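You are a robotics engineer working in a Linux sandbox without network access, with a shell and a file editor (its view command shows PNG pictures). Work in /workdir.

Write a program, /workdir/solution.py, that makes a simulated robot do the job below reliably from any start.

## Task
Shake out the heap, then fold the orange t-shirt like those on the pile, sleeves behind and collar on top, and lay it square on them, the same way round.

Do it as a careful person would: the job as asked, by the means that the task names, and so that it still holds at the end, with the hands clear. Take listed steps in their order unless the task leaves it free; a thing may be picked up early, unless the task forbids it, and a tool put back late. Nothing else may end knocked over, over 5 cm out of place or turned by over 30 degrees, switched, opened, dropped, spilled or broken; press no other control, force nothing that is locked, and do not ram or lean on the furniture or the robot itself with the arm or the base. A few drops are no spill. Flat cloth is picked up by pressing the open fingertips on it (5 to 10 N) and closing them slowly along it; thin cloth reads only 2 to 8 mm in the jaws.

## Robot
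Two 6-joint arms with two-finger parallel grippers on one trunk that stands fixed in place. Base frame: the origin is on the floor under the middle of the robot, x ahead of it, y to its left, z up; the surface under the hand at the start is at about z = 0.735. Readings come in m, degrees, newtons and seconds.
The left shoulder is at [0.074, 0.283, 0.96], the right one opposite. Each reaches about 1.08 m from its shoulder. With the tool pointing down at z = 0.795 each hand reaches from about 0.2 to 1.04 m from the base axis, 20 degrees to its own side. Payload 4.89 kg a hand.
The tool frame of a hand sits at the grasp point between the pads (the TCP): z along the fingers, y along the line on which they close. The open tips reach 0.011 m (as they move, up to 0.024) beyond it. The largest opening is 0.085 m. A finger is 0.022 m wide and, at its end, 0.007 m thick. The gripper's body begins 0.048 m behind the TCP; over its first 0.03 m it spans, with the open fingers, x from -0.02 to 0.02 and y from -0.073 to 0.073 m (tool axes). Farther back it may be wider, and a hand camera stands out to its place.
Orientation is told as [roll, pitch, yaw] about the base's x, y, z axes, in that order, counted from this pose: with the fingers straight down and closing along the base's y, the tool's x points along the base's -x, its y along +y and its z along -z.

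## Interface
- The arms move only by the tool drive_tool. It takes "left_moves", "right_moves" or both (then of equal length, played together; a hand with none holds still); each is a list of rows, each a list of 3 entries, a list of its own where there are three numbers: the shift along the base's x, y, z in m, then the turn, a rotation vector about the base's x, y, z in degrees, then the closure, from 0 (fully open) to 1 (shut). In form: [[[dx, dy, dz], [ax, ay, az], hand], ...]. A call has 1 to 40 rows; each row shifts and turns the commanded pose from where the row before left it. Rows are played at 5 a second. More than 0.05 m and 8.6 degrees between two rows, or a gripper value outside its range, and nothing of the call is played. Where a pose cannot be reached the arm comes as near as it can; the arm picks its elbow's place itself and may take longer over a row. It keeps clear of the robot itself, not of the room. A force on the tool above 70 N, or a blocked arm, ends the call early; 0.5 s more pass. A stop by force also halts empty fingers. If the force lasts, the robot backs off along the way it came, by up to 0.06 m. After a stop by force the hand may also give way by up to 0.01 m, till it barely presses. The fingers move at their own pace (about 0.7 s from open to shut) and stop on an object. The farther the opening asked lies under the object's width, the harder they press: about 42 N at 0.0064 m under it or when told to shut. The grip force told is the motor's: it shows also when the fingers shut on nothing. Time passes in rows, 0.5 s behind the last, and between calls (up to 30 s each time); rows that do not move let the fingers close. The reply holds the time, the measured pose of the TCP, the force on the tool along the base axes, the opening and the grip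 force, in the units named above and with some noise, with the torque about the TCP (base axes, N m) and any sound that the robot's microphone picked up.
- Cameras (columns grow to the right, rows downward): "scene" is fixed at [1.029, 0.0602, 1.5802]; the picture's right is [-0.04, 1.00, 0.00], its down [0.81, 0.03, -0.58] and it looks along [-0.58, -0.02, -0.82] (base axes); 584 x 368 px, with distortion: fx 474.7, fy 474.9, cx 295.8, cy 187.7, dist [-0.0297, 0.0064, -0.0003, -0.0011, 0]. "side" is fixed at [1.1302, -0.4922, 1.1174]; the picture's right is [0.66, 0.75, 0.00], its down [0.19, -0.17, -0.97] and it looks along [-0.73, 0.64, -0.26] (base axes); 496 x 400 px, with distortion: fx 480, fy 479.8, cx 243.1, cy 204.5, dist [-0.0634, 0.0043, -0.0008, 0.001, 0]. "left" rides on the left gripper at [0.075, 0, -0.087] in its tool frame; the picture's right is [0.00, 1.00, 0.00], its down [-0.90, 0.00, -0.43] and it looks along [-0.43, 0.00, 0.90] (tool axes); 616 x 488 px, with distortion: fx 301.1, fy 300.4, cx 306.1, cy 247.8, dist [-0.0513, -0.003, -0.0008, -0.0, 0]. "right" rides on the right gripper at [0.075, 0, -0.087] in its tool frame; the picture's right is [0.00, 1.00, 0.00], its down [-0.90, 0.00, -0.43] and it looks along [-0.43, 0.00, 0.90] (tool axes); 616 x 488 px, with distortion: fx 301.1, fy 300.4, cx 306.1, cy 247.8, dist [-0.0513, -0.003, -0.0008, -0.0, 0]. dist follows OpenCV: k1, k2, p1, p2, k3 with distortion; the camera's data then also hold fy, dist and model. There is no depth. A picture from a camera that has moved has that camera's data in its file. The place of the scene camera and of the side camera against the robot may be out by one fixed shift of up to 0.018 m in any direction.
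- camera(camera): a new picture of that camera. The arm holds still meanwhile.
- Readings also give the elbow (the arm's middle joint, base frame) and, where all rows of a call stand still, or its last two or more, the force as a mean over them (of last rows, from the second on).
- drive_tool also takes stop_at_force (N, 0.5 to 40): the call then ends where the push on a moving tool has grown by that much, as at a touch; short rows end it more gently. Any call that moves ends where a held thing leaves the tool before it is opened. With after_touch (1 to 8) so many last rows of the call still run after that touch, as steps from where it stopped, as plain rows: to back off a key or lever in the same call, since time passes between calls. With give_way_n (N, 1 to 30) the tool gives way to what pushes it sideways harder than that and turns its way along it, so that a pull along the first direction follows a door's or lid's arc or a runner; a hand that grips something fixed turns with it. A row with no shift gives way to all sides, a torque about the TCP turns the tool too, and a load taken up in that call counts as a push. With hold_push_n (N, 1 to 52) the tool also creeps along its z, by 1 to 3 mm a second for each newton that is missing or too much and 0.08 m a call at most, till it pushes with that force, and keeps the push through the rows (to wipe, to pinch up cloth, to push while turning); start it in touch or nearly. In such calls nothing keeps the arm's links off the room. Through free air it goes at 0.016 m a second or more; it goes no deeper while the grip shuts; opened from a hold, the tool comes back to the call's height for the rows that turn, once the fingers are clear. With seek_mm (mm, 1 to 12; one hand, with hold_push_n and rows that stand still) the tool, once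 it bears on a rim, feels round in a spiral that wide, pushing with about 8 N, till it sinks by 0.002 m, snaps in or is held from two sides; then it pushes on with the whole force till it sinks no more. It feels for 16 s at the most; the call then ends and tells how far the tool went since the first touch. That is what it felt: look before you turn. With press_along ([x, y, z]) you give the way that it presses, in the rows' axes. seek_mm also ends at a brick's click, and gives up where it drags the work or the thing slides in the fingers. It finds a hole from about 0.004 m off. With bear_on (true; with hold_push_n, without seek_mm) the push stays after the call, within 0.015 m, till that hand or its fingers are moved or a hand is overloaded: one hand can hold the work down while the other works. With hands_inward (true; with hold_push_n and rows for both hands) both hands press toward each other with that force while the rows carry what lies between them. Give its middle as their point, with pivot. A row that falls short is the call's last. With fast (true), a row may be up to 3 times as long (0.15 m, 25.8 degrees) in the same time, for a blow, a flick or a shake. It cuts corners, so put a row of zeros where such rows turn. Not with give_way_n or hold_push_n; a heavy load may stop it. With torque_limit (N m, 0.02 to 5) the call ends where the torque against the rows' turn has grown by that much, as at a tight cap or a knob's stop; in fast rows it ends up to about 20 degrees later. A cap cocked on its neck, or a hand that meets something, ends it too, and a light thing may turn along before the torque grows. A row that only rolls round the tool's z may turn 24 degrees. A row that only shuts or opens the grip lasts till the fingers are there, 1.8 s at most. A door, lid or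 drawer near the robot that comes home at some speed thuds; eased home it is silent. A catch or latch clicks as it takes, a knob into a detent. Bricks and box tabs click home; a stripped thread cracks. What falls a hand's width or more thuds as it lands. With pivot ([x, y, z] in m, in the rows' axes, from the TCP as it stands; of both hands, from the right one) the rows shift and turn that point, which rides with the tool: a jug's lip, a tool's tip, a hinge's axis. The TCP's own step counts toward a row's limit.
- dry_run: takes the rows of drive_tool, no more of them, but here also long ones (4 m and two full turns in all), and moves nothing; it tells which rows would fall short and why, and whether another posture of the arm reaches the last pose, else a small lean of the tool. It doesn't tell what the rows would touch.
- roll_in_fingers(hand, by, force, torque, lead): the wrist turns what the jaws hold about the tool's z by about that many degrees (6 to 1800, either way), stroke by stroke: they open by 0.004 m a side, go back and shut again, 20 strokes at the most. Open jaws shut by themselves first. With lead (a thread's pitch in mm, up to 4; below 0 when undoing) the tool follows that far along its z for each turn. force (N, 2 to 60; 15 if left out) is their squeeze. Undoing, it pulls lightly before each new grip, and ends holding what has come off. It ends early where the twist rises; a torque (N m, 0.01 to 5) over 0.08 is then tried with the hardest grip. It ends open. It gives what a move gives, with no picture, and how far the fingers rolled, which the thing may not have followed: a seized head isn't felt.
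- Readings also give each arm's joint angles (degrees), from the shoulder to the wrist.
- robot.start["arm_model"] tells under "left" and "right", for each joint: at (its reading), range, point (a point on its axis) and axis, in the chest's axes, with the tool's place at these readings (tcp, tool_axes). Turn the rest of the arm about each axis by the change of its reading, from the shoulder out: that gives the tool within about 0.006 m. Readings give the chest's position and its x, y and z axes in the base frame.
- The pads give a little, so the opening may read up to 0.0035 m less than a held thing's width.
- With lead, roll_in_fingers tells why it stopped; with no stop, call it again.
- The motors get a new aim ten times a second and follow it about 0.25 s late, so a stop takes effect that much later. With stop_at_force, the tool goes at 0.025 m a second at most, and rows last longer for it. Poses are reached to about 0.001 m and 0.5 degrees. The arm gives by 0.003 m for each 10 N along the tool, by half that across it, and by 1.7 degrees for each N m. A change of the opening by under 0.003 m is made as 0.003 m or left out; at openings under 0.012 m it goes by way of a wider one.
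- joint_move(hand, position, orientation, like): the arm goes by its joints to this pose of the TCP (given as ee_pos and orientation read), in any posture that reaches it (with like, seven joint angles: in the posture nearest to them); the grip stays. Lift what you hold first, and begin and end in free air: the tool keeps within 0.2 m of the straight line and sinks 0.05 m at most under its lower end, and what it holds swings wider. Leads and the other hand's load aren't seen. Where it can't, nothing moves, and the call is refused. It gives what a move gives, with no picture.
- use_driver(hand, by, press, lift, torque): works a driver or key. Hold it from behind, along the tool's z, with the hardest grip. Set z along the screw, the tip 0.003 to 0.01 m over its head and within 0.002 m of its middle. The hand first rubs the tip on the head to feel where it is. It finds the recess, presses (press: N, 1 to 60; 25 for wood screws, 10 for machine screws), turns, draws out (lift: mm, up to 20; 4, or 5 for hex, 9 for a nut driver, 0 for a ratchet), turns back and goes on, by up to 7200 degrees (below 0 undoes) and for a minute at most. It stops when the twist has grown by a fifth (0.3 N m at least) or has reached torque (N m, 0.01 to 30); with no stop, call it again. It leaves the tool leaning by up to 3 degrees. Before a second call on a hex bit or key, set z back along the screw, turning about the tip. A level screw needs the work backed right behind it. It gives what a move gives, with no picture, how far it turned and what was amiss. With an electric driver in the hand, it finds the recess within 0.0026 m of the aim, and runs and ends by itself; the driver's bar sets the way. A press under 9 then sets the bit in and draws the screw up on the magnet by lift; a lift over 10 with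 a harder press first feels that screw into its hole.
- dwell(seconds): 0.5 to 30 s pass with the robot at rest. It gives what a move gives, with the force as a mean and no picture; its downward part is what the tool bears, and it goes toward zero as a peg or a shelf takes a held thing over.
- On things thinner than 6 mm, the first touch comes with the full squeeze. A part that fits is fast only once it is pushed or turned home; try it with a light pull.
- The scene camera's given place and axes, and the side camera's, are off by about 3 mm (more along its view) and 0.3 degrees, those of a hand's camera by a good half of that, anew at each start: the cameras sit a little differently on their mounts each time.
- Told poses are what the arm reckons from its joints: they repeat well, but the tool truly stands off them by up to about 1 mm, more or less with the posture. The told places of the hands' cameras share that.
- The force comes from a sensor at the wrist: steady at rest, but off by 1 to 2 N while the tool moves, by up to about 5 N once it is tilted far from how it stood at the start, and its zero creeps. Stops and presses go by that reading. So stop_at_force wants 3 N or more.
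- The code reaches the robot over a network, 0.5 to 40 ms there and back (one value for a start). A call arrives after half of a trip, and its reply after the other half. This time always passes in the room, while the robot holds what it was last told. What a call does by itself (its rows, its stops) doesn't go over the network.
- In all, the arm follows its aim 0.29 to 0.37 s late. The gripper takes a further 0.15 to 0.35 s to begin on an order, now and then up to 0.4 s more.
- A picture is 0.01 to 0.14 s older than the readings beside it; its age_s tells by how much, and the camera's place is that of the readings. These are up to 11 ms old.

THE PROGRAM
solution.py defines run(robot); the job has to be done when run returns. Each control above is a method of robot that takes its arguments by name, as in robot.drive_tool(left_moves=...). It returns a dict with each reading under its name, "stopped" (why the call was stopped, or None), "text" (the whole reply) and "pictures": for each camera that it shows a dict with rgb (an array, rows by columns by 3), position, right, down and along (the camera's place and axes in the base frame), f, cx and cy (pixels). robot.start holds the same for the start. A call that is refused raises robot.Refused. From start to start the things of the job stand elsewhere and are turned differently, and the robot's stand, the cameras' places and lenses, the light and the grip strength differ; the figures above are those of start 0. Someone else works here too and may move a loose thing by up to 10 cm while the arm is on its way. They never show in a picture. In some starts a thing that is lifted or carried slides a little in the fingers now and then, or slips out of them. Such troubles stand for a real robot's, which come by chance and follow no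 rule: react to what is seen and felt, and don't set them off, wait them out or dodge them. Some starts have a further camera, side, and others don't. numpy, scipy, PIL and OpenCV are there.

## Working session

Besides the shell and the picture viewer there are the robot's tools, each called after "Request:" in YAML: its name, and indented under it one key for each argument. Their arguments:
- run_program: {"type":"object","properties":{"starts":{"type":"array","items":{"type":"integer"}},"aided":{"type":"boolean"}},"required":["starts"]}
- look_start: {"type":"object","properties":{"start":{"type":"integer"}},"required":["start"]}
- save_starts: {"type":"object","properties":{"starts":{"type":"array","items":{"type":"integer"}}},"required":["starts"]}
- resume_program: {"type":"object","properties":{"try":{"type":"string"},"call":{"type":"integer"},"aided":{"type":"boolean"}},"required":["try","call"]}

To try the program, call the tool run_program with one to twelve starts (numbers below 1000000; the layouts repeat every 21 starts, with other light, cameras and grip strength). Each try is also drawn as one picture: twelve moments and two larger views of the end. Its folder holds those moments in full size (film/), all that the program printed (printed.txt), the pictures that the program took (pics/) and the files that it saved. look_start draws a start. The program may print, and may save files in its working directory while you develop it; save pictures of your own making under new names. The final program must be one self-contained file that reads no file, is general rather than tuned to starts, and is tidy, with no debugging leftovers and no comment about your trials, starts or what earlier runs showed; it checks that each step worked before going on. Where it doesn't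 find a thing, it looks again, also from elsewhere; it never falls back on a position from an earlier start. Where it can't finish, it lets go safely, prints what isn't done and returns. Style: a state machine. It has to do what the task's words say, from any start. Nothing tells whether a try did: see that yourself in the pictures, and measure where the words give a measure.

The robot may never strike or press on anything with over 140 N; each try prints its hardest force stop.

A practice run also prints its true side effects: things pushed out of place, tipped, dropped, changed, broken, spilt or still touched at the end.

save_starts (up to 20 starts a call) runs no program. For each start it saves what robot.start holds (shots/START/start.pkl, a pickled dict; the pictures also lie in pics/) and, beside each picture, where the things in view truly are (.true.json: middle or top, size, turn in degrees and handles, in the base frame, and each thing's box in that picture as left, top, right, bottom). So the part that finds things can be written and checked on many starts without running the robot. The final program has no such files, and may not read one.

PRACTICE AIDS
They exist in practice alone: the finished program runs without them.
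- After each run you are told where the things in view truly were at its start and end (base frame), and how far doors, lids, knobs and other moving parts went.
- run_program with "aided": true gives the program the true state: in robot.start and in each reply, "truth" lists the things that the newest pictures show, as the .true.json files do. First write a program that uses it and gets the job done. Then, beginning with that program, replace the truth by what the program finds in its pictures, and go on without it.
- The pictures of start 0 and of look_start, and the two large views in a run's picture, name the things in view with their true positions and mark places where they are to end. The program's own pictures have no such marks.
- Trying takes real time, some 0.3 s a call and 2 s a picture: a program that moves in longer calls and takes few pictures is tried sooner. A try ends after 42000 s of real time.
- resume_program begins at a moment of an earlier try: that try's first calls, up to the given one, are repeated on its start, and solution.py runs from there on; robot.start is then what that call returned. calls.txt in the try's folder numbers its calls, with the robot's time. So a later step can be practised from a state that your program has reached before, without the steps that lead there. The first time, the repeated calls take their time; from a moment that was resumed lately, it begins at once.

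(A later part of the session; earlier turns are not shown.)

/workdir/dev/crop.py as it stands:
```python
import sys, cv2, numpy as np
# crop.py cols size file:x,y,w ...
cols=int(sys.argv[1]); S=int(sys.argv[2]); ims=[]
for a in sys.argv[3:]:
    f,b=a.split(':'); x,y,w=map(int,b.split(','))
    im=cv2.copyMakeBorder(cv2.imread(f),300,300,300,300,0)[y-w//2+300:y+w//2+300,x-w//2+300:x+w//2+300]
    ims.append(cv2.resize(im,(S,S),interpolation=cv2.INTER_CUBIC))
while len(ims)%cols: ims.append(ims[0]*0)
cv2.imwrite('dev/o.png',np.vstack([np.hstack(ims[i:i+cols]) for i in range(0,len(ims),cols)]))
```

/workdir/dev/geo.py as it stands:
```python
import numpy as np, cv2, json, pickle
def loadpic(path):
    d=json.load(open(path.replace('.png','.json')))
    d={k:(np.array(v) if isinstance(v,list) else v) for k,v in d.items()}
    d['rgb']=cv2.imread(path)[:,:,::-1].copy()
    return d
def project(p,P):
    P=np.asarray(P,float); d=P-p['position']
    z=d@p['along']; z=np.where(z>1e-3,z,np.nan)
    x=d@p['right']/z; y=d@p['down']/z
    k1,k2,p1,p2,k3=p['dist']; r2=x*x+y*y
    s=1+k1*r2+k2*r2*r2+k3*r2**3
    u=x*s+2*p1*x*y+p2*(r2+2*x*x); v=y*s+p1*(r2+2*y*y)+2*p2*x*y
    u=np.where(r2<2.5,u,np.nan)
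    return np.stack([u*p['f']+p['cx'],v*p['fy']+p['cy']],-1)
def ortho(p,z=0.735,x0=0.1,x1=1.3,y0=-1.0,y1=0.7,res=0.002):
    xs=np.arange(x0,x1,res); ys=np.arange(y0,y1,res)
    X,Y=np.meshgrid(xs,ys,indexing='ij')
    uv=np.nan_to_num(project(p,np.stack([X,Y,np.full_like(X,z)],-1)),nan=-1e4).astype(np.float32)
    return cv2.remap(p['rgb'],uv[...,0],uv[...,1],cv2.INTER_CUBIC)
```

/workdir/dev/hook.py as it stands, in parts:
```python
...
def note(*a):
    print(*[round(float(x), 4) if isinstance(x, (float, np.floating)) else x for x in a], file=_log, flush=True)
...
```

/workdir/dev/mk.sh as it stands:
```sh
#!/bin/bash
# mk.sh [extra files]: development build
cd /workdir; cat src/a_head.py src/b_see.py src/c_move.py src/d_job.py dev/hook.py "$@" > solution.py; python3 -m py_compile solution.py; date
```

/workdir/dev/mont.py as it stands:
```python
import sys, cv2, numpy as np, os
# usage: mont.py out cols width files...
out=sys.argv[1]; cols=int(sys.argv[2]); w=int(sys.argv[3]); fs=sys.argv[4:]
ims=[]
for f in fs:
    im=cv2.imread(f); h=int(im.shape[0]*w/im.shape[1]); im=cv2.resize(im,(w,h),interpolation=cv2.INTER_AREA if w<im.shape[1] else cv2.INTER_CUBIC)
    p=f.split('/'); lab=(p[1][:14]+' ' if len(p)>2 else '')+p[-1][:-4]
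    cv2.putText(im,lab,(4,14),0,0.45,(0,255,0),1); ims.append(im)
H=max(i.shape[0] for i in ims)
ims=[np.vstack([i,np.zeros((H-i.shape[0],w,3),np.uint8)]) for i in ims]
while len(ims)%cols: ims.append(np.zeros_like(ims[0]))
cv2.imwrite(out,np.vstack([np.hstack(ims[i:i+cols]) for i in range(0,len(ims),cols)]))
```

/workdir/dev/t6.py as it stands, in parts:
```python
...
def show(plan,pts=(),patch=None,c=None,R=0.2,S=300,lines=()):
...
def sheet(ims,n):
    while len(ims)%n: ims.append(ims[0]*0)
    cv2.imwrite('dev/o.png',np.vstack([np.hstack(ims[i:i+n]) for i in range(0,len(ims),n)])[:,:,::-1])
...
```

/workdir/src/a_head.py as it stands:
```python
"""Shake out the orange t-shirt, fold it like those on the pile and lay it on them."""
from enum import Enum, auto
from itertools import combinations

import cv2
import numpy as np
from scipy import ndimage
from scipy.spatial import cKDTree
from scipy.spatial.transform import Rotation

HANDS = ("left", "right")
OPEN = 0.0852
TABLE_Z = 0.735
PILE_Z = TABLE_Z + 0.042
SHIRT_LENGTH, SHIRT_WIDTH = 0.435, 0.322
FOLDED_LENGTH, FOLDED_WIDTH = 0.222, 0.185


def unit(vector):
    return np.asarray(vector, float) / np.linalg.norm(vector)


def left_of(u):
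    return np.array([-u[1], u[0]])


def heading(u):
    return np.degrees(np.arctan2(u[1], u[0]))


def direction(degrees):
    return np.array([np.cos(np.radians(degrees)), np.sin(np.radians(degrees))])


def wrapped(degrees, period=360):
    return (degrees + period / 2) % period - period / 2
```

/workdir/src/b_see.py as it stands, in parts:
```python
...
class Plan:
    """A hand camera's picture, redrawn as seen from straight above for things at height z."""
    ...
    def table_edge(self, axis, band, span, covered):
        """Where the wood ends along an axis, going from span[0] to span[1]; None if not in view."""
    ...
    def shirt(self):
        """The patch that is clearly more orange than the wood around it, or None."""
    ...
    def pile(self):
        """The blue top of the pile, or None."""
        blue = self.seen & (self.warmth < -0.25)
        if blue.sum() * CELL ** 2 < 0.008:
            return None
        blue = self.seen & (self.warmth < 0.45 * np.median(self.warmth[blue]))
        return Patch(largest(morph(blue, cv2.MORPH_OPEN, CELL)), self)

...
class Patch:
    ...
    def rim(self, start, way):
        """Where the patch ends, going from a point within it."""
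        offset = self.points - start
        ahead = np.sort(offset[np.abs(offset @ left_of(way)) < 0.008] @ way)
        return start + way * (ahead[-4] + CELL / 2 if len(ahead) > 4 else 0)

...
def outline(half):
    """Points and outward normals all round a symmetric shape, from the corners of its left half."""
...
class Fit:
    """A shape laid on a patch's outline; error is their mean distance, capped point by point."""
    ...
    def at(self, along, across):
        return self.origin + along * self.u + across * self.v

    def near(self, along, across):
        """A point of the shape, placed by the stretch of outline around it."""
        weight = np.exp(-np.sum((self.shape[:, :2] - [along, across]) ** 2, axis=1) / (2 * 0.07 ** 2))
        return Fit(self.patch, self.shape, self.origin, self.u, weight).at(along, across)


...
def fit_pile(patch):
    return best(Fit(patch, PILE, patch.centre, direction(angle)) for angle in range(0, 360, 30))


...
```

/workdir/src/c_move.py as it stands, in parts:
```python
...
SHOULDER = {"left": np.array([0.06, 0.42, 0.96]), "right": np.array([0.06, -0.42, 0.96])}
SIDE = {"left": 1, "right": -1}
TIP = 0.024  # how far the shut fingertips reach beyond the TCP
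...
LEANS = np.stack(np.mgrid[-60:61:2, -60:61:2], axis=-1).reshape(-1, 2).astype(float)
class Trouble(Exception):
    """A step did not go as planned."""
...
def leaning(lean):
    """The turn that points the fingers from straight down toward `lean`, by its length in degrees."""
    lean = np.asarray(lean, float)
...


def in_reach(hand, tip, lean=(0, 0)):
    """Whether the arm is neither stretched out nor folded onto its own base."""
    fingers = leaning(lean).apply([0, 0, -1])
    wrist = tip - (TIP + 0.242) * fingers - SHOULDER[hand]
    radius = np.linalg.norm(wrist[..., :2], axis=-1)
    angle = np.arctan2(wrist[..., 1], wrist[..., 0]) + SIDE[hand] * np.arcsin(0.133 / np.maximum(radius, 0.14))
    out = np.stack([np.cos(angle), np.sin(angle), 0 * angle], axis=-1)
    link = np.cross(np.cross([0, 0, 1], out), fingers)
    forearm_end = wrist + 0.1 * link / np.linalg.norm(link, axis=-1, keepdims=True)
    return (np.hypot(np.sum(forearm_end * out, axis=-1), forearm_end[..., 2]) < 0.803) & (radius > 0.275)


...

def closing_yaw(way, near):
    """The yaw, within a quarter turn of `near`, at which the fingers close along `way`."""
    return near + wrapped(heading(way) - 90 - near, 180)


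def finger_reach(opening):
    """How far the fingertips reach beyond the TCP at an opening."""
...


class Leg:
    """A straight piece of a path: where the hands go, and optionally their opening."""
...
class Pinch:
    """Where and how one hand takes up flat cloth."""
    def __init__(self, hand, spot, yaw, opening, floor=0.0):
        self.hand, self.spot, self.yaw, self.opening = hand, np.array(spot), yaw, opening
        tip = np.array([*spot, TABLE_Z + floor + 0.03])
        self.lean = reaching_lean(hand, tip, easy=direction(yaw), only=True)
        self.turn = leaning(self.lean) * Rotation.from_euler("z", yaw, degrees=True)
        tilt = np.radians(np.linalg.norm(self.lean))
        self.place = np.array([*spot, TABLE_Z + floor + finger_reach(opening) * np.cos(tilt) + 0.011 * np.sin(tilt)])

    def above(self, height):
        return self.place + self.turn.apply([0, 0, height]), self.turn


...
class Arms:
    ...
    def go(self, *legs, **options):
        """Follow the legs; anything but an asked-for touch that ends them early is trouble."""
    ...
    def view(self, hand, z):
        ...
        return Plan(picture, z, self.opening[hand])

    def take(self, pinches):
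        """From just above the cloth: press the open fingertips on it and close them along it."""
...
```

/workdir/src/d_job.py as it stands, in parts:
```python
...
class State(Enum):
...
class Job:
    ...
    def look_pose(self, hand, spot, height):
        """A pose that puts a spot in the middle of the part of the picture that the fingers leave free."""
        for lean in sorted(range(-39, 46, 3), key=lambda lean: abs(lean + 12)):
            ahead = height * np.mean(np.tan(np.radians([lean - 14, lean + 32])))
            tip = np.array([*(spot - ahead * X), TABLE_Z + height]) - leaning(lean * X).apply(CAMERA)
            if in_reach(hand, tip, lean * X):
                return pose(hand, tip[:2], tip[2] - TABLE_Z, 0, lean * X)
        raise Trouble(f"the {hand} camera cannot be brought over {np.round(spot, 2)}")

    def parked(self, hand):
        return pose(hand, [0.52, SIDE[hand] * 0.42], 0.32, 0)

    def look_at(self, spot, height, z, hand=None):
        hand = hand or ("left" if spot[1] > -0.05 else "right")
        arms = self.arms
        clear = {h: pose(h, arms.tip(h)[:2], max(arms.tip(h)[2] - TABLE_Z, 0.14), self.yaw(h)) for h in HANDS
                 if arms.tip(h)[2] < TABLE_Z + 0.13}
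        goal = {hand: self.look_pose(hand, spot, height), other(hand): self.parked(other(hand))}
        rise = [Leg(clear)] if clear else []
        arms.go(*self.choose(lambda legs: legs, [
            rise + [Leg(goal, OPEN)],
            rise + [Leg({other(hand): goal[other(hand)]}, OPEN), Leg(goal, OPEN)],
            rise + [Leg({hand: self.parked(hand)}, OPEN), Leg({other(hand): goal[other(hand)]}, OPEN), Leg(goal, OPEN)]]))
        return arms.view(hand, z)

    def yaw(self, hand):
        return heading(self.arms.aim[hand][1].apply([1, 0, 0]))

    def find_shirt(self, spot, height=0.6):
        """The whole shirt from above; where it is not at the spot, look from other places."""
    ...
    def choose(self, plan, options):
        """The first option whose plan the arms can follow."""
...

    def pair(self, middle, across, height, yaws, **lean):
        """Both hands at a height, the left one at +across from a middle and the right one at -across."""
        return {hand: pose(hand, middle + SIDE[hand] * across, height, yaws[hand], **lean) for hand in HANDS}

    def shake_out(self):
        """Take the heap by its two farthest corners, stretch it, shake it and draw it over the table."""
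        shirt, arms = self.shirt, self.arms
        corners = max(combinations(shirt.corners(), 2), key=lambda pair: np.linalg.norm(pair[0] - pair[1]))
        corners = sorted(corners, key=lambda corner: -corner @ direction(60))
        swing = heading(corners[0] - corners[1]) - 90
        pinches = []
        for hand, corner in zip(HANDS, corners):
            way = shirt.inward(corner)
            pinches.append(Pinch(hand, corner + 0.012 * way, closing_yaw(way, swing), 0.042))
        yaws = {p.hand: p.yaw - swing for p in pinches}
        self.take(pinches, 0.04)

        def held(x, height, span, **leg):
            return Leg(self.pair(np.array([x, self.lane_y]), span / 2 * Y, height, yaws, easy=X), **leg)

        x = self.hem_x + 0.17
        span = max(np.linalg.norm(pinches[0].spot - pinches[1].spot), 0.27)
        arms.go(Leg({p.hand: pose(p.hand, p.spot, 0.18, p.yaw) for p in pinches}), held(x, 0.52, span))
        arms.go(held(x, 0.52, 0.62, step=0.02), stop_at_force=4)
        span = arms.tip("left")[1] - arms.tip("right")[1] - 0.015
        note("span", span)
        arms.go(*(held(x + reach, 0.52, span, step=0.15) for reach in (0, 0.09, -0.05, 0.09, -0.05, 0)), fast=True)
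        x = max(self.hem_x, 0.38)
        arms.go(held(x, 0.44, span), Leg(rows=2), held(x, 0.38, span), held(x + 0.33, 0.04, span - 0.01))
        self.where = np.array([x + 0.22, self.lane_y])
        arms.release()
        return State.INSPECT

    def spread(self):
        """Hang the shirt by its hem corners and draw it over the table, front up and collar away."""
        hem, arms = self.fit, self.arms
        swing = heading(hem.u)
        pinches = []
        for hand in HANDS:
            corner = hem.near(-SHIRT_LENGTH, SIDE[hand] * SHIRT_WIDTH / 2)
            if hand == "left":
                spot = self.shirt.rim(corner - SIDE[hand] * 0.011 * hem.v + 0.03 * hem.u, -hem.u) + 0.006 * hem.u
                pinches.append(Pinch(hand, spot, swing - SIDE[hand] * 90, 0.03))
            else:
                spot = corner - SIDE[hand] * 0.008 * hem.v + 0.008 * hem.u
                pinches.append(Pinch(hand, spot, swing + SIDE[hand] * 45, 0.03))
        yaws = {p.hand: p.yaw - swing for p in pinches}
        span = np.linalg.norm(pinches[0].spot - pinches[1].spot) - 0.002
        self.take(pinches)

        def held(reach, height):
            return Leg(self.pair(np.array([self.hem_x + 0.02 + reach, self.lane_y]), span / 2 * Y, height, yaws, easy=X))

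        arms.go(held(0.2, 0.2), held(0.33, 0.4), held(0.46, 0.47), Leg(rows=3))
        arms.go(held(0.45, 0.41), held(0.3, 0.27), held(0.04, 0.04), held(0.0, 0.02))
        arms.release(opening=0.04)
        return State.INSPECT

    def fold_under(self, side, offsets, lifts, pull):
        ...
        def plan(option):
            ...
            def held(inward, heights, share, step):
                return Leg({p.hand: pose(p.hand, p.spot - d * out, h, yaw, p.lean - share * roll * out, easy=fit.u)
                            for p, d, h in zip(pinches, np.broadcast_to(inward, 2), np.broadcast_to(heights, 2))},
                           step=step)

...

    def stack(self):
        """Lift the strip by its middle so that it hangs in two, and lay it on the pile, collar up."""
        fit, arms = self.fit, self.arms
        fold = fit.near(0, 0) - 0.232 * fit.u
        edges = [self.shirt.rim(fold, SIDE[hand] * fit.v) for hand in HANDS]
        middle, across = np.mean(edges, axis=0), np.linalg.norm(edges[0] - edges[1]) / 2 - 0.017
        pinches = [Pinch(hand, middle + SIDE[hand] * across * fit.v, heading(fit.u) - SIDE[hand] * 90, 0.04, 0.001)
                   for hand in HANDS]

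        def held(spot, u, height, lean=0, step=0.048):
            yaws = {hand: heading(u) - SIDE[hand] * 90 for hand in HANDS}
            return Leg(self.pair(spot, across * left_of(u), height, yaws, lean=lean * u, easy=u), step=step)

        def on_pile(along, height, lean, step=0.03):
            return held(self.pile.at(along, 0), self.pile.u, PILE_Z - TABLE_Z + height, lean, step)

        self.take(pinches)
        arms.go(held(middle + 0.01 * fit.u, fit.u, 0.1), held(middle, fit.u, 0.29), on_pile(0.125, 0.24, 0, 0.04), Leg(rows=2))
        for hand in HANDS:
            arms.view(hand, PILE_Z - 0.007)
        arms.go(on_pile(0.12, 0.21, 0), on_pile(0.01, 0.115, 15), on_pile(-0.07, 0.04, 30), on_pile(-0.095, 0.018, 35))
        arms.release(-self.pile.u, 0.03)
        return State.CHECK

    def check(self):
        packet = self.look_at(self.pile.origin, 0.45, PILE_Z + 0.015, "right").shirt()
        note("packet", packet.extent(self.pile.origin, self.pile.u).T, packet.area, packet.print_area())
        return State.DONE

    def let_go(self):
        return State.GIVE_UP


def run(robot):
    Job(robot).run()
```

```bash
cd /workdir; python3 - <<'E'
p='src/c_move.py'; s=open(p).read()
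old=s[s.index("def in_reach("):s.index("def closing_yaw(")]
new='''def turned(yaw, lean=(0, 0)):
    return leaning(lean) * Rotation.from_euler("z", yaw, degrees=True)


def in_reach(hand, tip, turn):
    """Whether the arm is neither stretched out nor folded onto its own base."""
    fingers = turn.apply([0, 0, -1])
    wrist = tip - (TIP + 0.242) * fingers - SHOULDER[hand]
    radius = np.linalg.norm(wrist[..., :2], axis=-1)
    angle = np.arctan2(wrist[..., 1], wrist[..., 0]) + SIDE[hand] * np.arcsin(0.133 / np.maximum(radius, 0.14))
    out = np.stack([np.cos(angle), np.sin(angle), 0 * angle], axis=-1)
    link = np.cross(np.cross([0, 0, 1], out), fingers)
    forearm_end = wrist + 0.1 * link / np.linalg.norm(link, axis=-1, keepdims=True)
    stretch = np.hypot(np.sum(forearm_end * out, axis=-1), forearm_end[..., 2])
    return (stretch < 0.803) & (radius > 0.275) & (fingers[..., 2] < -0.45)


def leans(easy=(0, 0), barred=(0, 0)):
    """Extra leans, the least first: toward `easy` they count little, and none goes toward `barred`."""
    allowed = LEANS[LEANS @ np.asarray(barred) < 1]
    cost = np.sum(allowed ** 2, axis=1) - 0.85 * np.maximum(allowed @ np.asarray(easy), 0) ** 2
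    return allowed[np.argsort(cost, kind="stable")]


def pose(hand, spot, height, turn, extra=leans()):
    """The TCP's place and turn with the shut fingertips over a spot, leaning more only where reach demands."""
    tip = np.array([*spot, TABLE_Z + height])
    if not in_reach(hand, tip, turn):
        turns = leaning(extra) * turn
        good = np.flatnonzero(in_reach(hand, tip, turns))
        if not len(good):
            raise Trouble(f"the {hand} hand cannot reach {np.round(tip, 2)}")
        turn = turns[int(good[0])]
    return tip + turn.apply([0, 0, TIP]), turn


'''
s=s.replace(old,new)
old=s[s.index("        tip = np.array([*spot, TABLE_Z + floor + 0.03])"):s.index("    def above(")]
new='''        about_jaws = np.array(sorted(range(-34, 35, 2), key=abs))[:, None] * direction(yaw)
        self.turn = pose(hand, spot, floor + 0.03, turned(yaw), about_jaws)[1]
        tilt = self.turn.apply([0, 0, 1])
        clearance = finger_reach(opening) * tilt[2] + 0.011 * np.linalg.norm(tilt[:2])
        self.place = np.array([*(spot + 0.01 * tilt[:2]), TABLE_Z + floor + clearance])

'''
s=s.replace(old,new)
open(p,'w').write(s)

p='src/d_job.py'; s=open(p).read()
s=s.replace("""            if in_reach(hand, tip, lean * X):
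                return pose(hand, tip[:2], tip[2] - TABLE_Z, 0, lean * X)""","""            if in_reach(hand, tip, leaning(lean * X)):
                return pose(hand, tip[:2], tip[2] - TABLE_Z, leaning(lean * X))""")
s=s.replace("SIDE[hand] * 0.42], 0.32, 0)","SIDE[hand] * 0.42], 0.32, turned(0))")
s=s.replace("0.14), self.yaw(h)) for","0.14), arms.aim[h][1]) for")
s=s.replace('''    def yaw(self, hand):
        return heading(self.arms.aim[hand][1].apply([1, 0, 0]))

''','')
s=s.replace("def pair(self, middle, across, height, yaws, **lean):","def pair(self, middle, across, height, yaws):")
s=s.replace("height, yaws[hand], **lean)","height, turned(yaws[hand]), leans(X))")
s=s.replace("height, yaws, easy=X)","height, yaws)").replace("0.18, p.yaw)","0.18, p.turn)")
s=s.replace("h, yaw, p.lean - share * roll * out, easy=fit.u)","h, leaning(-share * roll * out) * p.turn, leans(fit.u))")
old=s[s.index('            if hand == "left":\n                spot = self.shirt.rim(corner'):s.index("        yaws = {p.hand: p.yaw - swing for p in pinches}\n        span = np.linalg.norm(pinches[0].spot - pinches[1].spot) - 0.002")]
s=s.replace(old,'''            spot = self.shirt.rim(corner - SIDE[hand] * 0.011 * hem.v + 0.03 * hem.u, -hem.u) + 0.006 * hem.u
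            pinches.append(Pinch(hand, spot, swing - SIDE[hand] * 90, 0.03))
''')
old=s[s.index("    def stack("):s.index("    def check(")]
new='''    def stack(self):
        """Lift the strip by its middle so that it hangs in two, and lay it on the pile, collar up."""
        fit, arms = self.fit, self.arms
        fold = fit.near(0, 0) - 0.232 * fit.u
        edges = [self.shirt.rim(fold, SIDE[hand] * fit.v) for hand in HANDS]
        middle, across = np.mean(edges, axis=0), np.linalg.norm(edges[0] - edges[1]) / 2 - 0.014
        pinches = [Pinch(hand, middle + SIDE[hand] * across * fit.v, heading(fit.u) - SIDE[hand] * 90, 0.04, 0.001)
                   for hand in HANDS]

        def held(spot, u, height, lean=0, tilts=(0, 0), step=0.048):
            poses = {}
            for hand, tilt in zip(HANDS, tilts):
                out = SIDE[hand] * left_of(u)
                turn = leaning(lean * u) * turned(heading(u) - SIDE[hand] * 90, -tilt * out)
                poses[hand] = pose(hand, spot + across * out, height, turn, leans(u, out))
            return Leg(poses, step=step)

        def lay(option):
            lean, tilts = option
            path = ((0.105, 0.235, 0), (0.075, 0.195, 0), (0, 0.135, 0.4), (-0.065, 0.07, 0.85), (-0.095, 0.03, 1),
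                    (-0.095, 0.03, 1), (-0.11, 0.04, 1), (-0.11, 0.08, 1))
            legs = [held(self.pile.at(along, 0), self.pile.u, PILE_Z - TABLE_Z + height, share * lean,
                         share * np.array(tilts), 0.03) for along, height, share in path]
            legs[5].opening, legs[5].rows = 0.022, 2
            return legs

        self.take(pinches)
        arms.go(held(middle + 0.01 * fit.u, fit.u, 0.1), held(middle, fit.u, 0.29))
        option = self.choose(lay, [(lean, tilts) for lean in (0, -8, -16, -24, -32)
                                   for tilts in ((0, 0), (12, 0), (12, 12))])
        note("option", option)
        legs = lay(option)
        arms.go(legs[0], Leg(rows=2))
        for hand in HANDS:
            arms.view(hand, PILE_Z - 0.007)
        arms.go(*legs[1:5])
        arms.holding = []
        arms.go(*legs[5:])
        return State.CHECK

'''
s=s.replace(old,new)
open(p,'w').write(s)
E
cat > dev/s1.py <<'E'
def fake(origin,ang):
    f=Fit.__new__(Fit); f.origin=np.array(origin); f.u=direction(ang); f.v=left_of(f.u); return f
def setup(job):
    job.first=State.STACK; job.hem_x=0.34; job.lane_y=0.043
    job.pile=fake([0.372,-0.346],16.9); job.fit=fake([0.774,0.02],0.8)
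    half = FOLDED_WIDTH / 2
    job.shirt=job.arms.view('left',0.739).shirt()
    job.fit=Fit(job.shirt,outline([(-0.015, 0), (-0.011, 0.035), (0, 0.052), (-0.02, half), (-SHIRT_LENGTH, half), (-SHIRT_LENGTH, 0)]),job.fit.origin,job.fit.u)
E
dev/mk.sh dev/s1.py; sed -n 64,74p runs/011_start6/calls.txt
```

```text
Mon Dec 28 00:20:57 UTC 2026
64 96.2 s drive_tool
65 96.3 s camera
66 98.2 s drive_tool
67 98.3 s dry_run
68 102.8 s drive_tool
69 102.8 s camera
70 106.3 s drive_tool
71 106.3 s camera
72 106.4 s camera
73 107.7 s drive_tool
74 114.2 s drive_tool
```

Request:
resume_program:
  try: "011_start6"
  call: 68
  aided: true

```text
start 6: the program ran to its end; ended at 125 s after 25 calls; force stops 0; side effects: child tee is still touched; picture: runs/015_start6/film.png
truly, at the start (base frame, m): orange t-shirt middle [0.52, 0.031, 0.767], its own corners (two of the hem, then the upper outer ends) [[0.523, 0.11, 0.736], [0.524, 0.037, 0.736], [0.417, -0.008, 0.736], [0.602, 0.078, 0.736]], the middle of its top edge [0.489, -0.05, 0.74], 21% lying open; folded blue t-shirt middle [0.371, -0.345, 0.766], turned -74.0 degrees; folded grey t-shirt middle [0.375, -0.345, 0.745], turned -75.0 degrees
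truly, at the end (base frame, m): orange t-shirt middle [0.355, -0.349, 0.793], its own corners (two of the hem, then the upper outer ends) [[0.398, -0.28, 0.787], [0.448, -0.377, 0.781], [0.398, -0.333, 0.789], [0.402, -0.322, 0.782]], the middle of its top edge [0.469, -0.315, 0.778], 30% lying open; folded blue t-shirt middle [0.371, -0.345, 0.766], turned -74.0 degrees; folded grey t-shirt middle [0.375, -0.345, 0.745], turned -75.0 degrees
STACK: a move ended early (stopped in row 3 (left hand): the arm was blocked (arm near the other arm); the commanded pose is now the measured one)
```

```bash
cd /workdir; R=$(ls -d runs/* | tail -1); cut -c1-250 $R/log.txt | grep -v dry; ls $R/pics/*.png | xargs -n1 basename | tr '\n' ' '; python3 dev/mont.py dev/o.png 3 600 $(ls $R/pics/*.png | tail -6)
```

```text
   truth {'top_z': 0.763, 'own_corners': [[0.34, 0.052, 0.737], [0.344, -0.013, 0.736], [0.67, 0.056, 0.736], [0.679, 0.053, 0.75]], 'lies_open': 0.53, 'neck': [0.764, 0.021, 0.737]}
STACK
 #2 t=106.3 r5 l[0.544 0.091 0.83 ][  0   0 -90] Fz0.4 o39.7 g0 r[ 0.546 -0.058  0.829][ 0  0 91] Fz1.0 o40.0 g0 
   truth {'top_z': 0.763, 'own_corners': [[0.34, 0.052, 0.737], [0.344, -0.013, 0.736], [0.67, 0.056, 0.736], [0.679, 0.053, 0.75]], 'lies_open': 0.53, 'neck': [0.764, 0.021, 0.737]}
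   truth {'top_z': 0.763, 'own_corners': [[0.34, 0.052, 0.737], [0.344, -0.013, 0.736], [0.67, 0.056, 0.736], [0.679, 0.053, 0.75]], 'lies_open': 0.53, 'neck': [0.764, 0.021, 0.737]}
 #5 t=107.8 r10 l[0.544 0.09  0.761][  0   0 -89] Fz5.8 o39.7 g1 r[ 0.546 -0.058  0.761][ 0  0 91] Fz6.8 o40.0 g1 
 #6 t=114.1 r129 l[0.544 0.09  0.763][  0   0 -89] Fz5.3 o4.3 g43 r[ 0.546 -0.058  0.764][ 0  0 91] Fz8.1 o6.5 g18 
 #7 t=116.3 r39 l[0.543 0.091 1.05 ][  0   0 -89] Fz-0.5 o4.3 g43 r[ 0.545 -0.058  1.049][ 0  0 91] Fz-0.5 o6.5 g17 
option (-16, (12, 12))
 #18 t=120.3 r55 l[ 0.45  -0.244  1.036][  0   0 -73] Fz0.0 o4.3 g43 r[ 0.494 -0.387  1.035][  0   0 107] Fz-0.1 o5.9 g18 
   truth {'top_z': 1.028, 'own_corners': [[0.447, -0.275, 0.818], [0.484, -0.363, 0.816], [0.452, -0.319, 0.847], [0.457, -0.307, 0.856]], 'lies_open': 0.11, 'neck': [0.497, -0.301, 0.806]}
   truth {'top_z': 1.028, 'own_corners': [[0.443, -0.276, 0.818], [0.482, -0.364, 0.816], [0.45, -0.319, 0.848], [0.456, -0.307, 0.856]], 'lies_open': 0.11, 'neck': [0.493, -0.302, 0.805]}
 #22 t=123.7 r60 l[ 0.264 -0.296  0.829][-16 -12 -70] Fz0.7 o4.3 g42 r[ 0.31  -0.448  0.829][ 16 -12 104] Fz-0.1 o5.9 g16 
 #24 t=125.3 r32 l[ 0.263 -0.296  0.829][-16 -12 -70] Fz0.2 o22.4 g0 r[ 0.31  -0.448  0.829][ 16 -12 103] Fz0.5 o21.9 g0 stopped in row 3 (left hand): the arm was blocked (arm near the other arm); the commanded pose is now the measured one stopped in
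086_left.png 089_left.png 090_right.png 095_scene.png 106_scene.png 107_left.png 108_right.png 110_scene.png 112_scene.png 
```

View /workdir/dev/o.png

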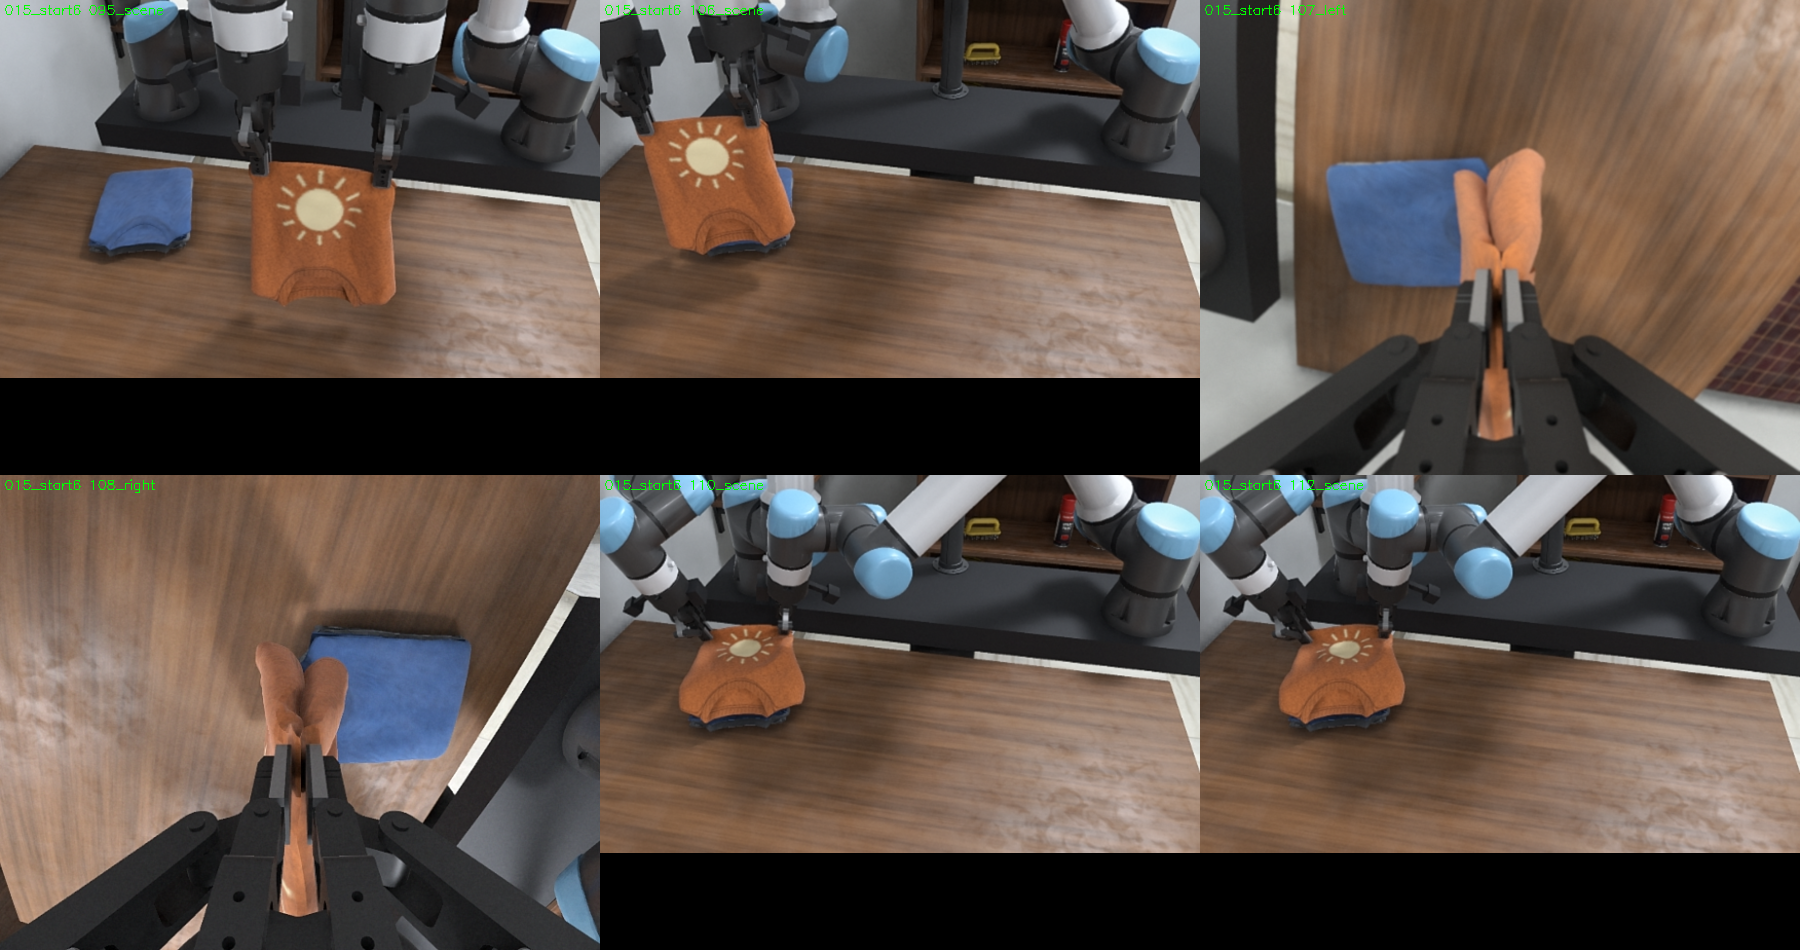

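```bash
cd /workdir; R=runs/015_start6; python3 dev/crop.py 3 560 $R/pics/106_scene.png:115,180,200 $R/pics/112_scene.png:140,190,200 runs/011_start6/pics/097_scene.png:140,190,200; ls $R/film; cp dev/o.png dev/o1.png; python3 dev/mont.py dev/o2.png 2 700 $(ls $R/film/* | tail -2)
```

```text
00_28s.png
01_40s.png
02_47s.png
03_60s.png
04_70s.png
05_84s.png
06_93s.png
07_106s.png
08_114s.png
09_120s.png
10_124s.png
11_125s.png
```

View /workdir/dev/o1.png

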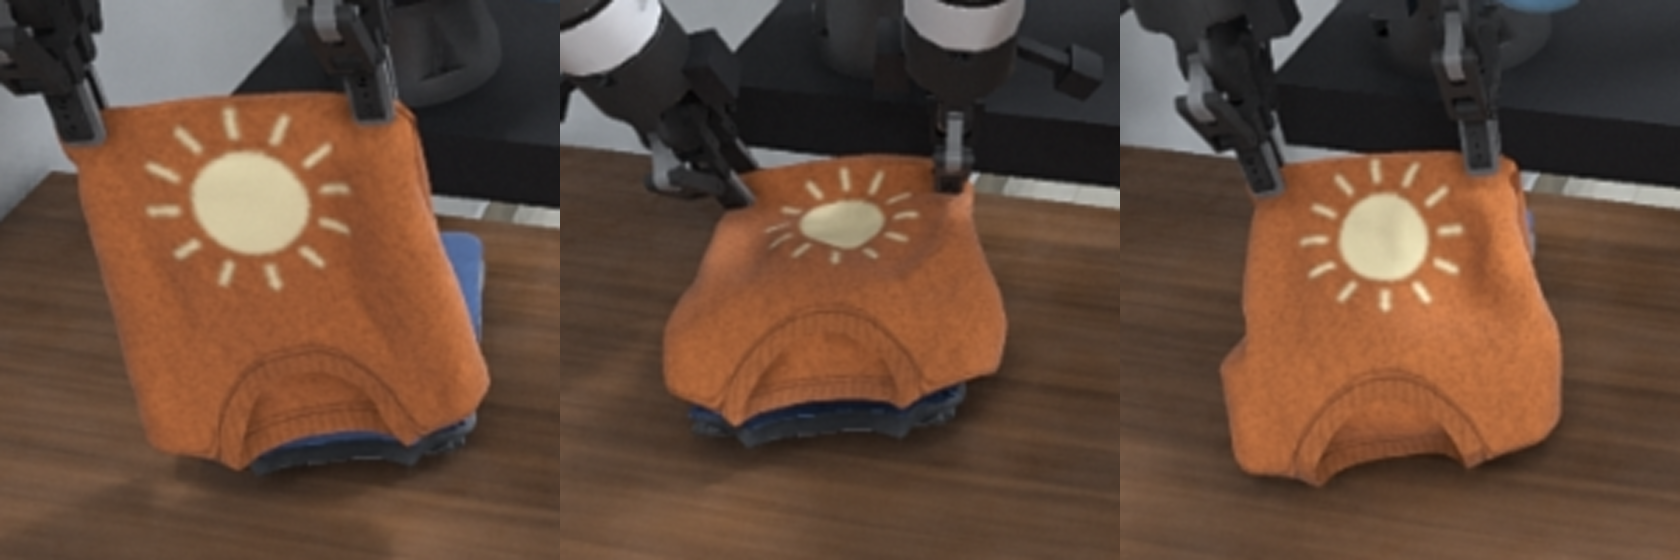

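View /workdir/runs/015_start6/film.png

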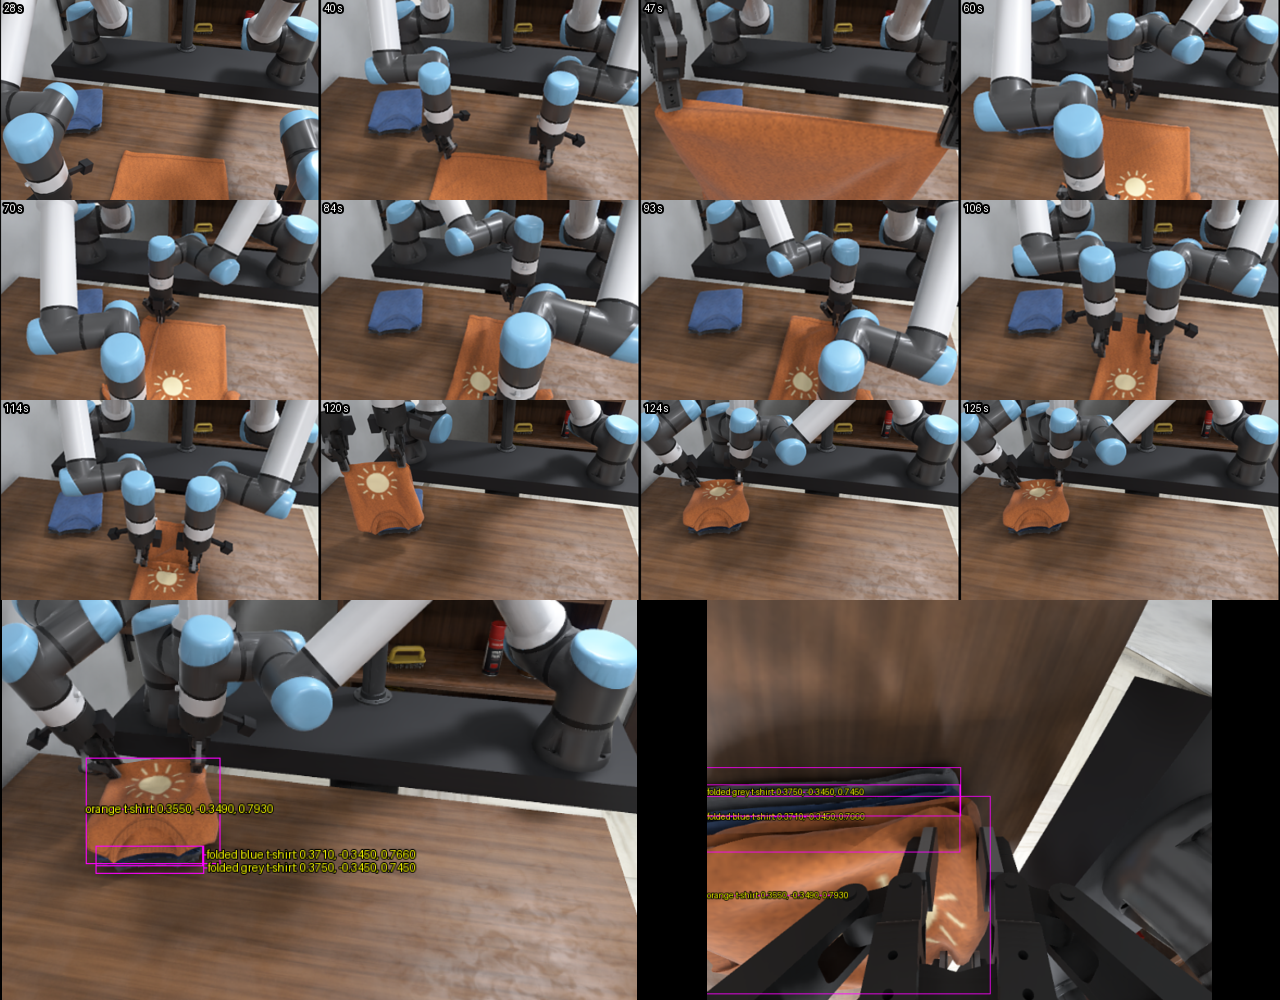

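```bash
cd /workdir; python3 - <<'E'
p='src/d_job.py'; s=open(p).read()
old=s[s.index("        def held(spot, u, height, lean=0, tilts"):s.index("        self.take(pinches)\n        arms.go(held(middle + 0.01")]
new='''        def held(spot, u, height, lean=0, tilts=(0, 0), step=0.048, margin=0):
            poses = {}
            for hand, tilt in zip(HANDS, tilts):
                out = SIDE[hand] * left_of(u)
                turn = leaning(lean * u) * turned(heading(u) - SIDE[hand] * 90, -tilt * out)
                poses[hand] = pose(hand, spot + (across - margin / 2) * out, height, turn, leans(u, out))
            poses["left"] = (poses["left"][0] - [margin, 0, 0], poses["left"][1])
            return Leg(poses, step=step)

        def lay(option, margin=0.015):
            lean, tilts = option
            path = ((0.105, 0.235, 0), (0.075, 0.195, 0), (0, 0.135, 0.4), (-0.065, 0.07, 0.85), (-0.092, 0.03, 1),
                    (-0.092, 0.03, 1), (-0.097, 0.09, 1))
            legs = [held(self.pile.at(along, 0), self.pile.u, PILE_Z - TABLE_Z + height, share * lean,
                         share * np.array(tilts), 0.03, share * margin) for along, height, share in path]
            legs[5].opening, legs[5].rows = 0.035, 2
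            return legs

'''
s=s.replace(old,new).replace("legs = lay(option)\n","legs = lay(option, 0)\n")
open(p,'w').write(s)
E
cat >> dev/s1.py <<'E'
    chk=job.check
    def check():
        r=chk(); a=job.arms; u=job.pile.u
        for way,yaw in ((-u,heading(u)+180),(job.pile.v,heading(u)+90)):
            pass
        try:
            a.go(Leg({'right':pose('right',job.pile.at(0.02,-0.2),0.16,turned(heading(u)+90,25*job.pile.v))})); a.view('right',0.79)
            a.go(Leg({'right':pose('right',job.pile.at(0.25,0),0.2,turned(heading(u)+90,-40*u))})); a.view('right',0.79)
        except Trouble as e: note(e)
        return r
    job.check=check
E
dev/mk.sh dev/s1.py
```

```text
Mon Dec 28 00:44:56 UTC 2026
```

Request:
resume_program:
  try: "011_start6"
  call: 68
  aided: true

```text
start 6: the program ran to its end; ended at 135 s after 27 calls; force stops 0; side effects: none; picture: runs/016_start6/film.png
truly, at the start (base frame, m): orange t-shirt middle [0.52, 0.031, 0.767], its own corners (two of the hem, then the upper outer ends) [[0.523, 0.11, 0.736], [0.524, 0.037, 0.736], [0.417, -0.008, 0.736], [0.602, 0.078, 0.736]], the middle of its top edge [0.489, -0.05, 0.74], 21% lying open; folded blue t-shirt middle [0.371, -0.345, 0.766], turned -74.0 degrees; folded grey t-shirt middle [0.375, -0.345, 0.745], turned -75.0 degrees
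truly, at the end (base frame, m): orange t-shirt middle [0.355, -0.349, 0.791], its own corners (two of the hem, then the upper outer ends) [[0.399, -0.286, 0.784], [0.437, -0.394, 0.781], [0.398, -0.339, 0.788], [0.402, -0.325, 0.779]], the middle of its top edge [0.476, -0.313, 0.778], 31% lying open; folded blue t-shirt middle [0.371, -0.345, 0.766], turned -74.0 degrees; folded grey t-shirt middle [0.375, -0.345, 0.745], turned -75.0 degrees
```

```bash
cd /workdir; R=$(ls -d runs/* | tail -1); cut -c1-250 $R/log.txt | grep -v dry | tail -14; python3 dev/mont.py dev/o.png 3 600 $(ls $R/pics/*.png | tail -6)
```

```text
 #7 t=116.4 r41 l[0.543 0.09  1.049][  0   0 -89] Fz-0.3 o4.9 g27 r[ 0.546 -0.058  1.048][ 0  0 90] Fz-0.6 o6.5 g18 
option (-16, (0, 0))
 #16 t=120.3 r47 l[ 0.45  -0.245  1.036][  0   0 -74] Fz-0.3 o4.9 g27 r[ 0.494 -0.387  1.035][  0   0 107] Fz0.5 o6.5 g16 
   truth {'top_z': 1.028, 'own_corners': [[0.445, -0.277, 0.82], [0.481, -0.362, 0.817], [0.448, -0.323, 0.847], [0.456, -0.312, 0.857]], 'lies_open': 0.11, 'neck': [0.493, -0.302, 0.806]}
   truth {'top_z': 1.028, 'own_corners': [[0.443, -0.277, 0.82], [0.479, -0.363, 0.817], [0.447, -0.323, 0.847], [0.456, -0.312, 0.857]], 'lies_open': 0.11, 'neck': [0.492, -0.302, 0.806]}
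 #20 t=123.6 r51 l[ 0.267 -0.3    0.831][-16   0 -73] Fz1.2 o4.9 g27 r[ 0.312 -0.442  0.83 ][ 16   0 107] Fz0.0 o5.9 g16 
 #22 t=126.0 r31 l[ 0.263 -0.301  0.89 ][-16   0 -73] Fz-0.1 o34.8 g0 r[ 0.307 -0.444  0.889][ 16   0 107] Fz-0.7 o35.1 g0 
CHECK
 #24 t=130.2 r5 l[0.519 0.419 1.079][0 0 0] Fz-0.2 o84.8 g0 r[ 0.456 -0.345  1.084][ 0 12  0] Fz-0.6 o85.3 g0 
   truth {'top_z': 0.818, 'own_corners': [[0.399, -0.286, 0.784], [0.437, -0.394, 0.781], [0.398, -0.339, 0.788], [0.402, -0.325, 0.779]], 'lies_open': 0.31, 'neck': [0.476, -0.313, 0.778]}
packet [[-0.123  0.119]
 [-0.105  0.11 ]] 0.0439 0.0036
 #26 t=134.8 r6 r[ 0.452 -0.519  0.922][  2 -24 102] Fz1.1 o85.3 g0 stopped in row 14 (right hand): the arm was blocked (forearm on something outside); the commanded pose is now the measured one the right forearm leant on something, up to 40 N stoppe
a move ended early (stopped in row 14 (right hand): the arm was blocked (forearm on something outside); the commanded pose is now the measured one)
```

View /workdir/dev/o.png

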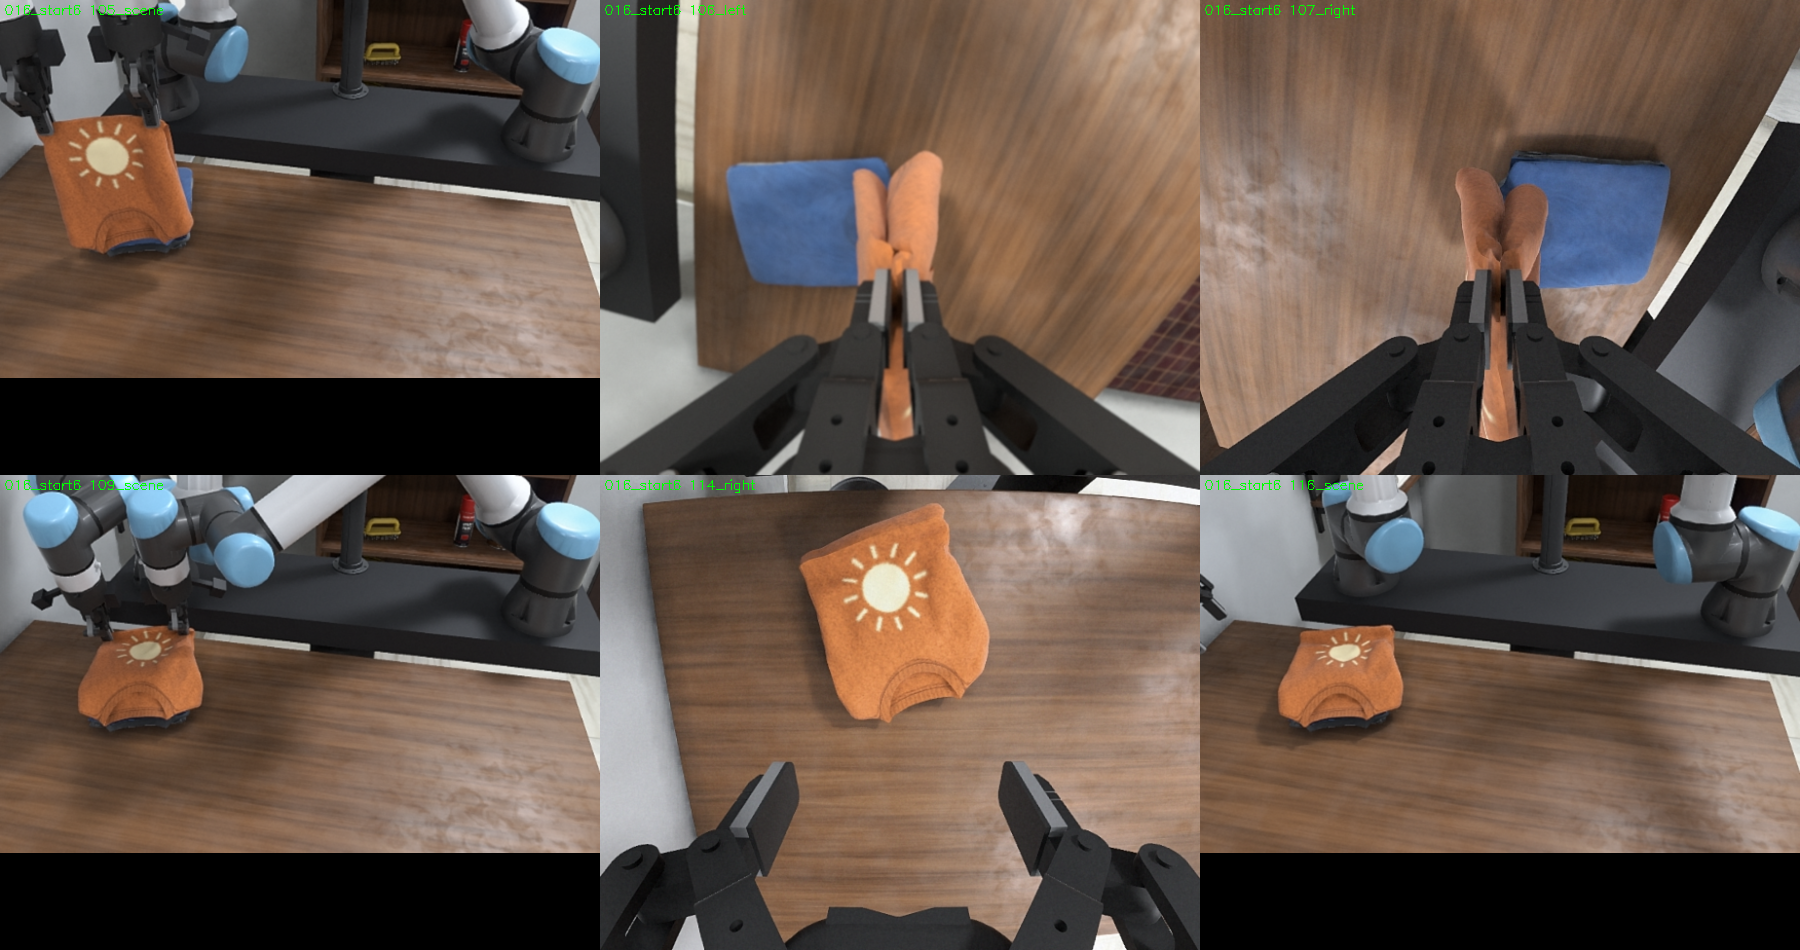

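```bash
cd /workdir; cat > dev/t10.py <<'E'
exec(open('dev/t6.py').read().split("if __name__")[0])
ims=[]
for s in range(21,31):
    fs=sorted(glob.glob(f'runs/009_start{s}/pics/*.png'))
    L=Plan(loadpic(fs[-4]),TABLE_Z); R=Plan(loadpic(fs[-3]),TABLE_Z); cov=L.shirt().mask|R.shirt().mask
    print(s-21,L.table_edge(1,(0.42,0.8),(0.1,0.75),cov),R.table_edge(1,(0.4,0.7),(-0.45,-1.05),cov),fit_pile(Plan(loadpic(fs[-3]),0.77).pile()).origin.round(2))
    ims.append(show(R,c=np.array([0.55,-0.6]),R=0.45,S=300))
sheet(ims,5)
E
python3 dev/t10.py; grep -i -A3 "forearm" runs/016_start6/log.txt | cut -c1-100 | head -3
```

```text
0 0.4800000000000003 -0.7100000000000002 [ 0.52 -0.37]
1 0.4820000000000003 -0.7120000000000002 [ 0.41 -0.33]
2 0.4780000000000003 -0.7140000000000002 [ 0.36 -0.42]
3 0.5260000000000004 -0.6600000000000001 [ 0.45 -0.36]
4 0.43000000000000027 -0.7560000000000002 [ 0.43 -0.36]
5 0.4840000000000003 -0.7140000000000002 [ 0.44 -0.46]
6 0.4820000000000003 -0.7060000000000002 [ 0.37 -0.35]
7 0.23400000000000012 -0.9580000000000004 [ 0.59 -0.69]
8 0.5820000000000004 -0.6100000000000001 [ 0.53 -0.23]
9 0.5300000000000004 -0.6600000000000001 [ 0.52 -0.27]
 #26 t=134.8 r6 r[ 0.452 -0.519  0.922][  2 -24 102] Fz1.1 o85.3 g0 stopped in row 14 (right hand): 
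a move ended early (stopped in row 14 (right hand): the arm was blocked (forearm on something outsid
```

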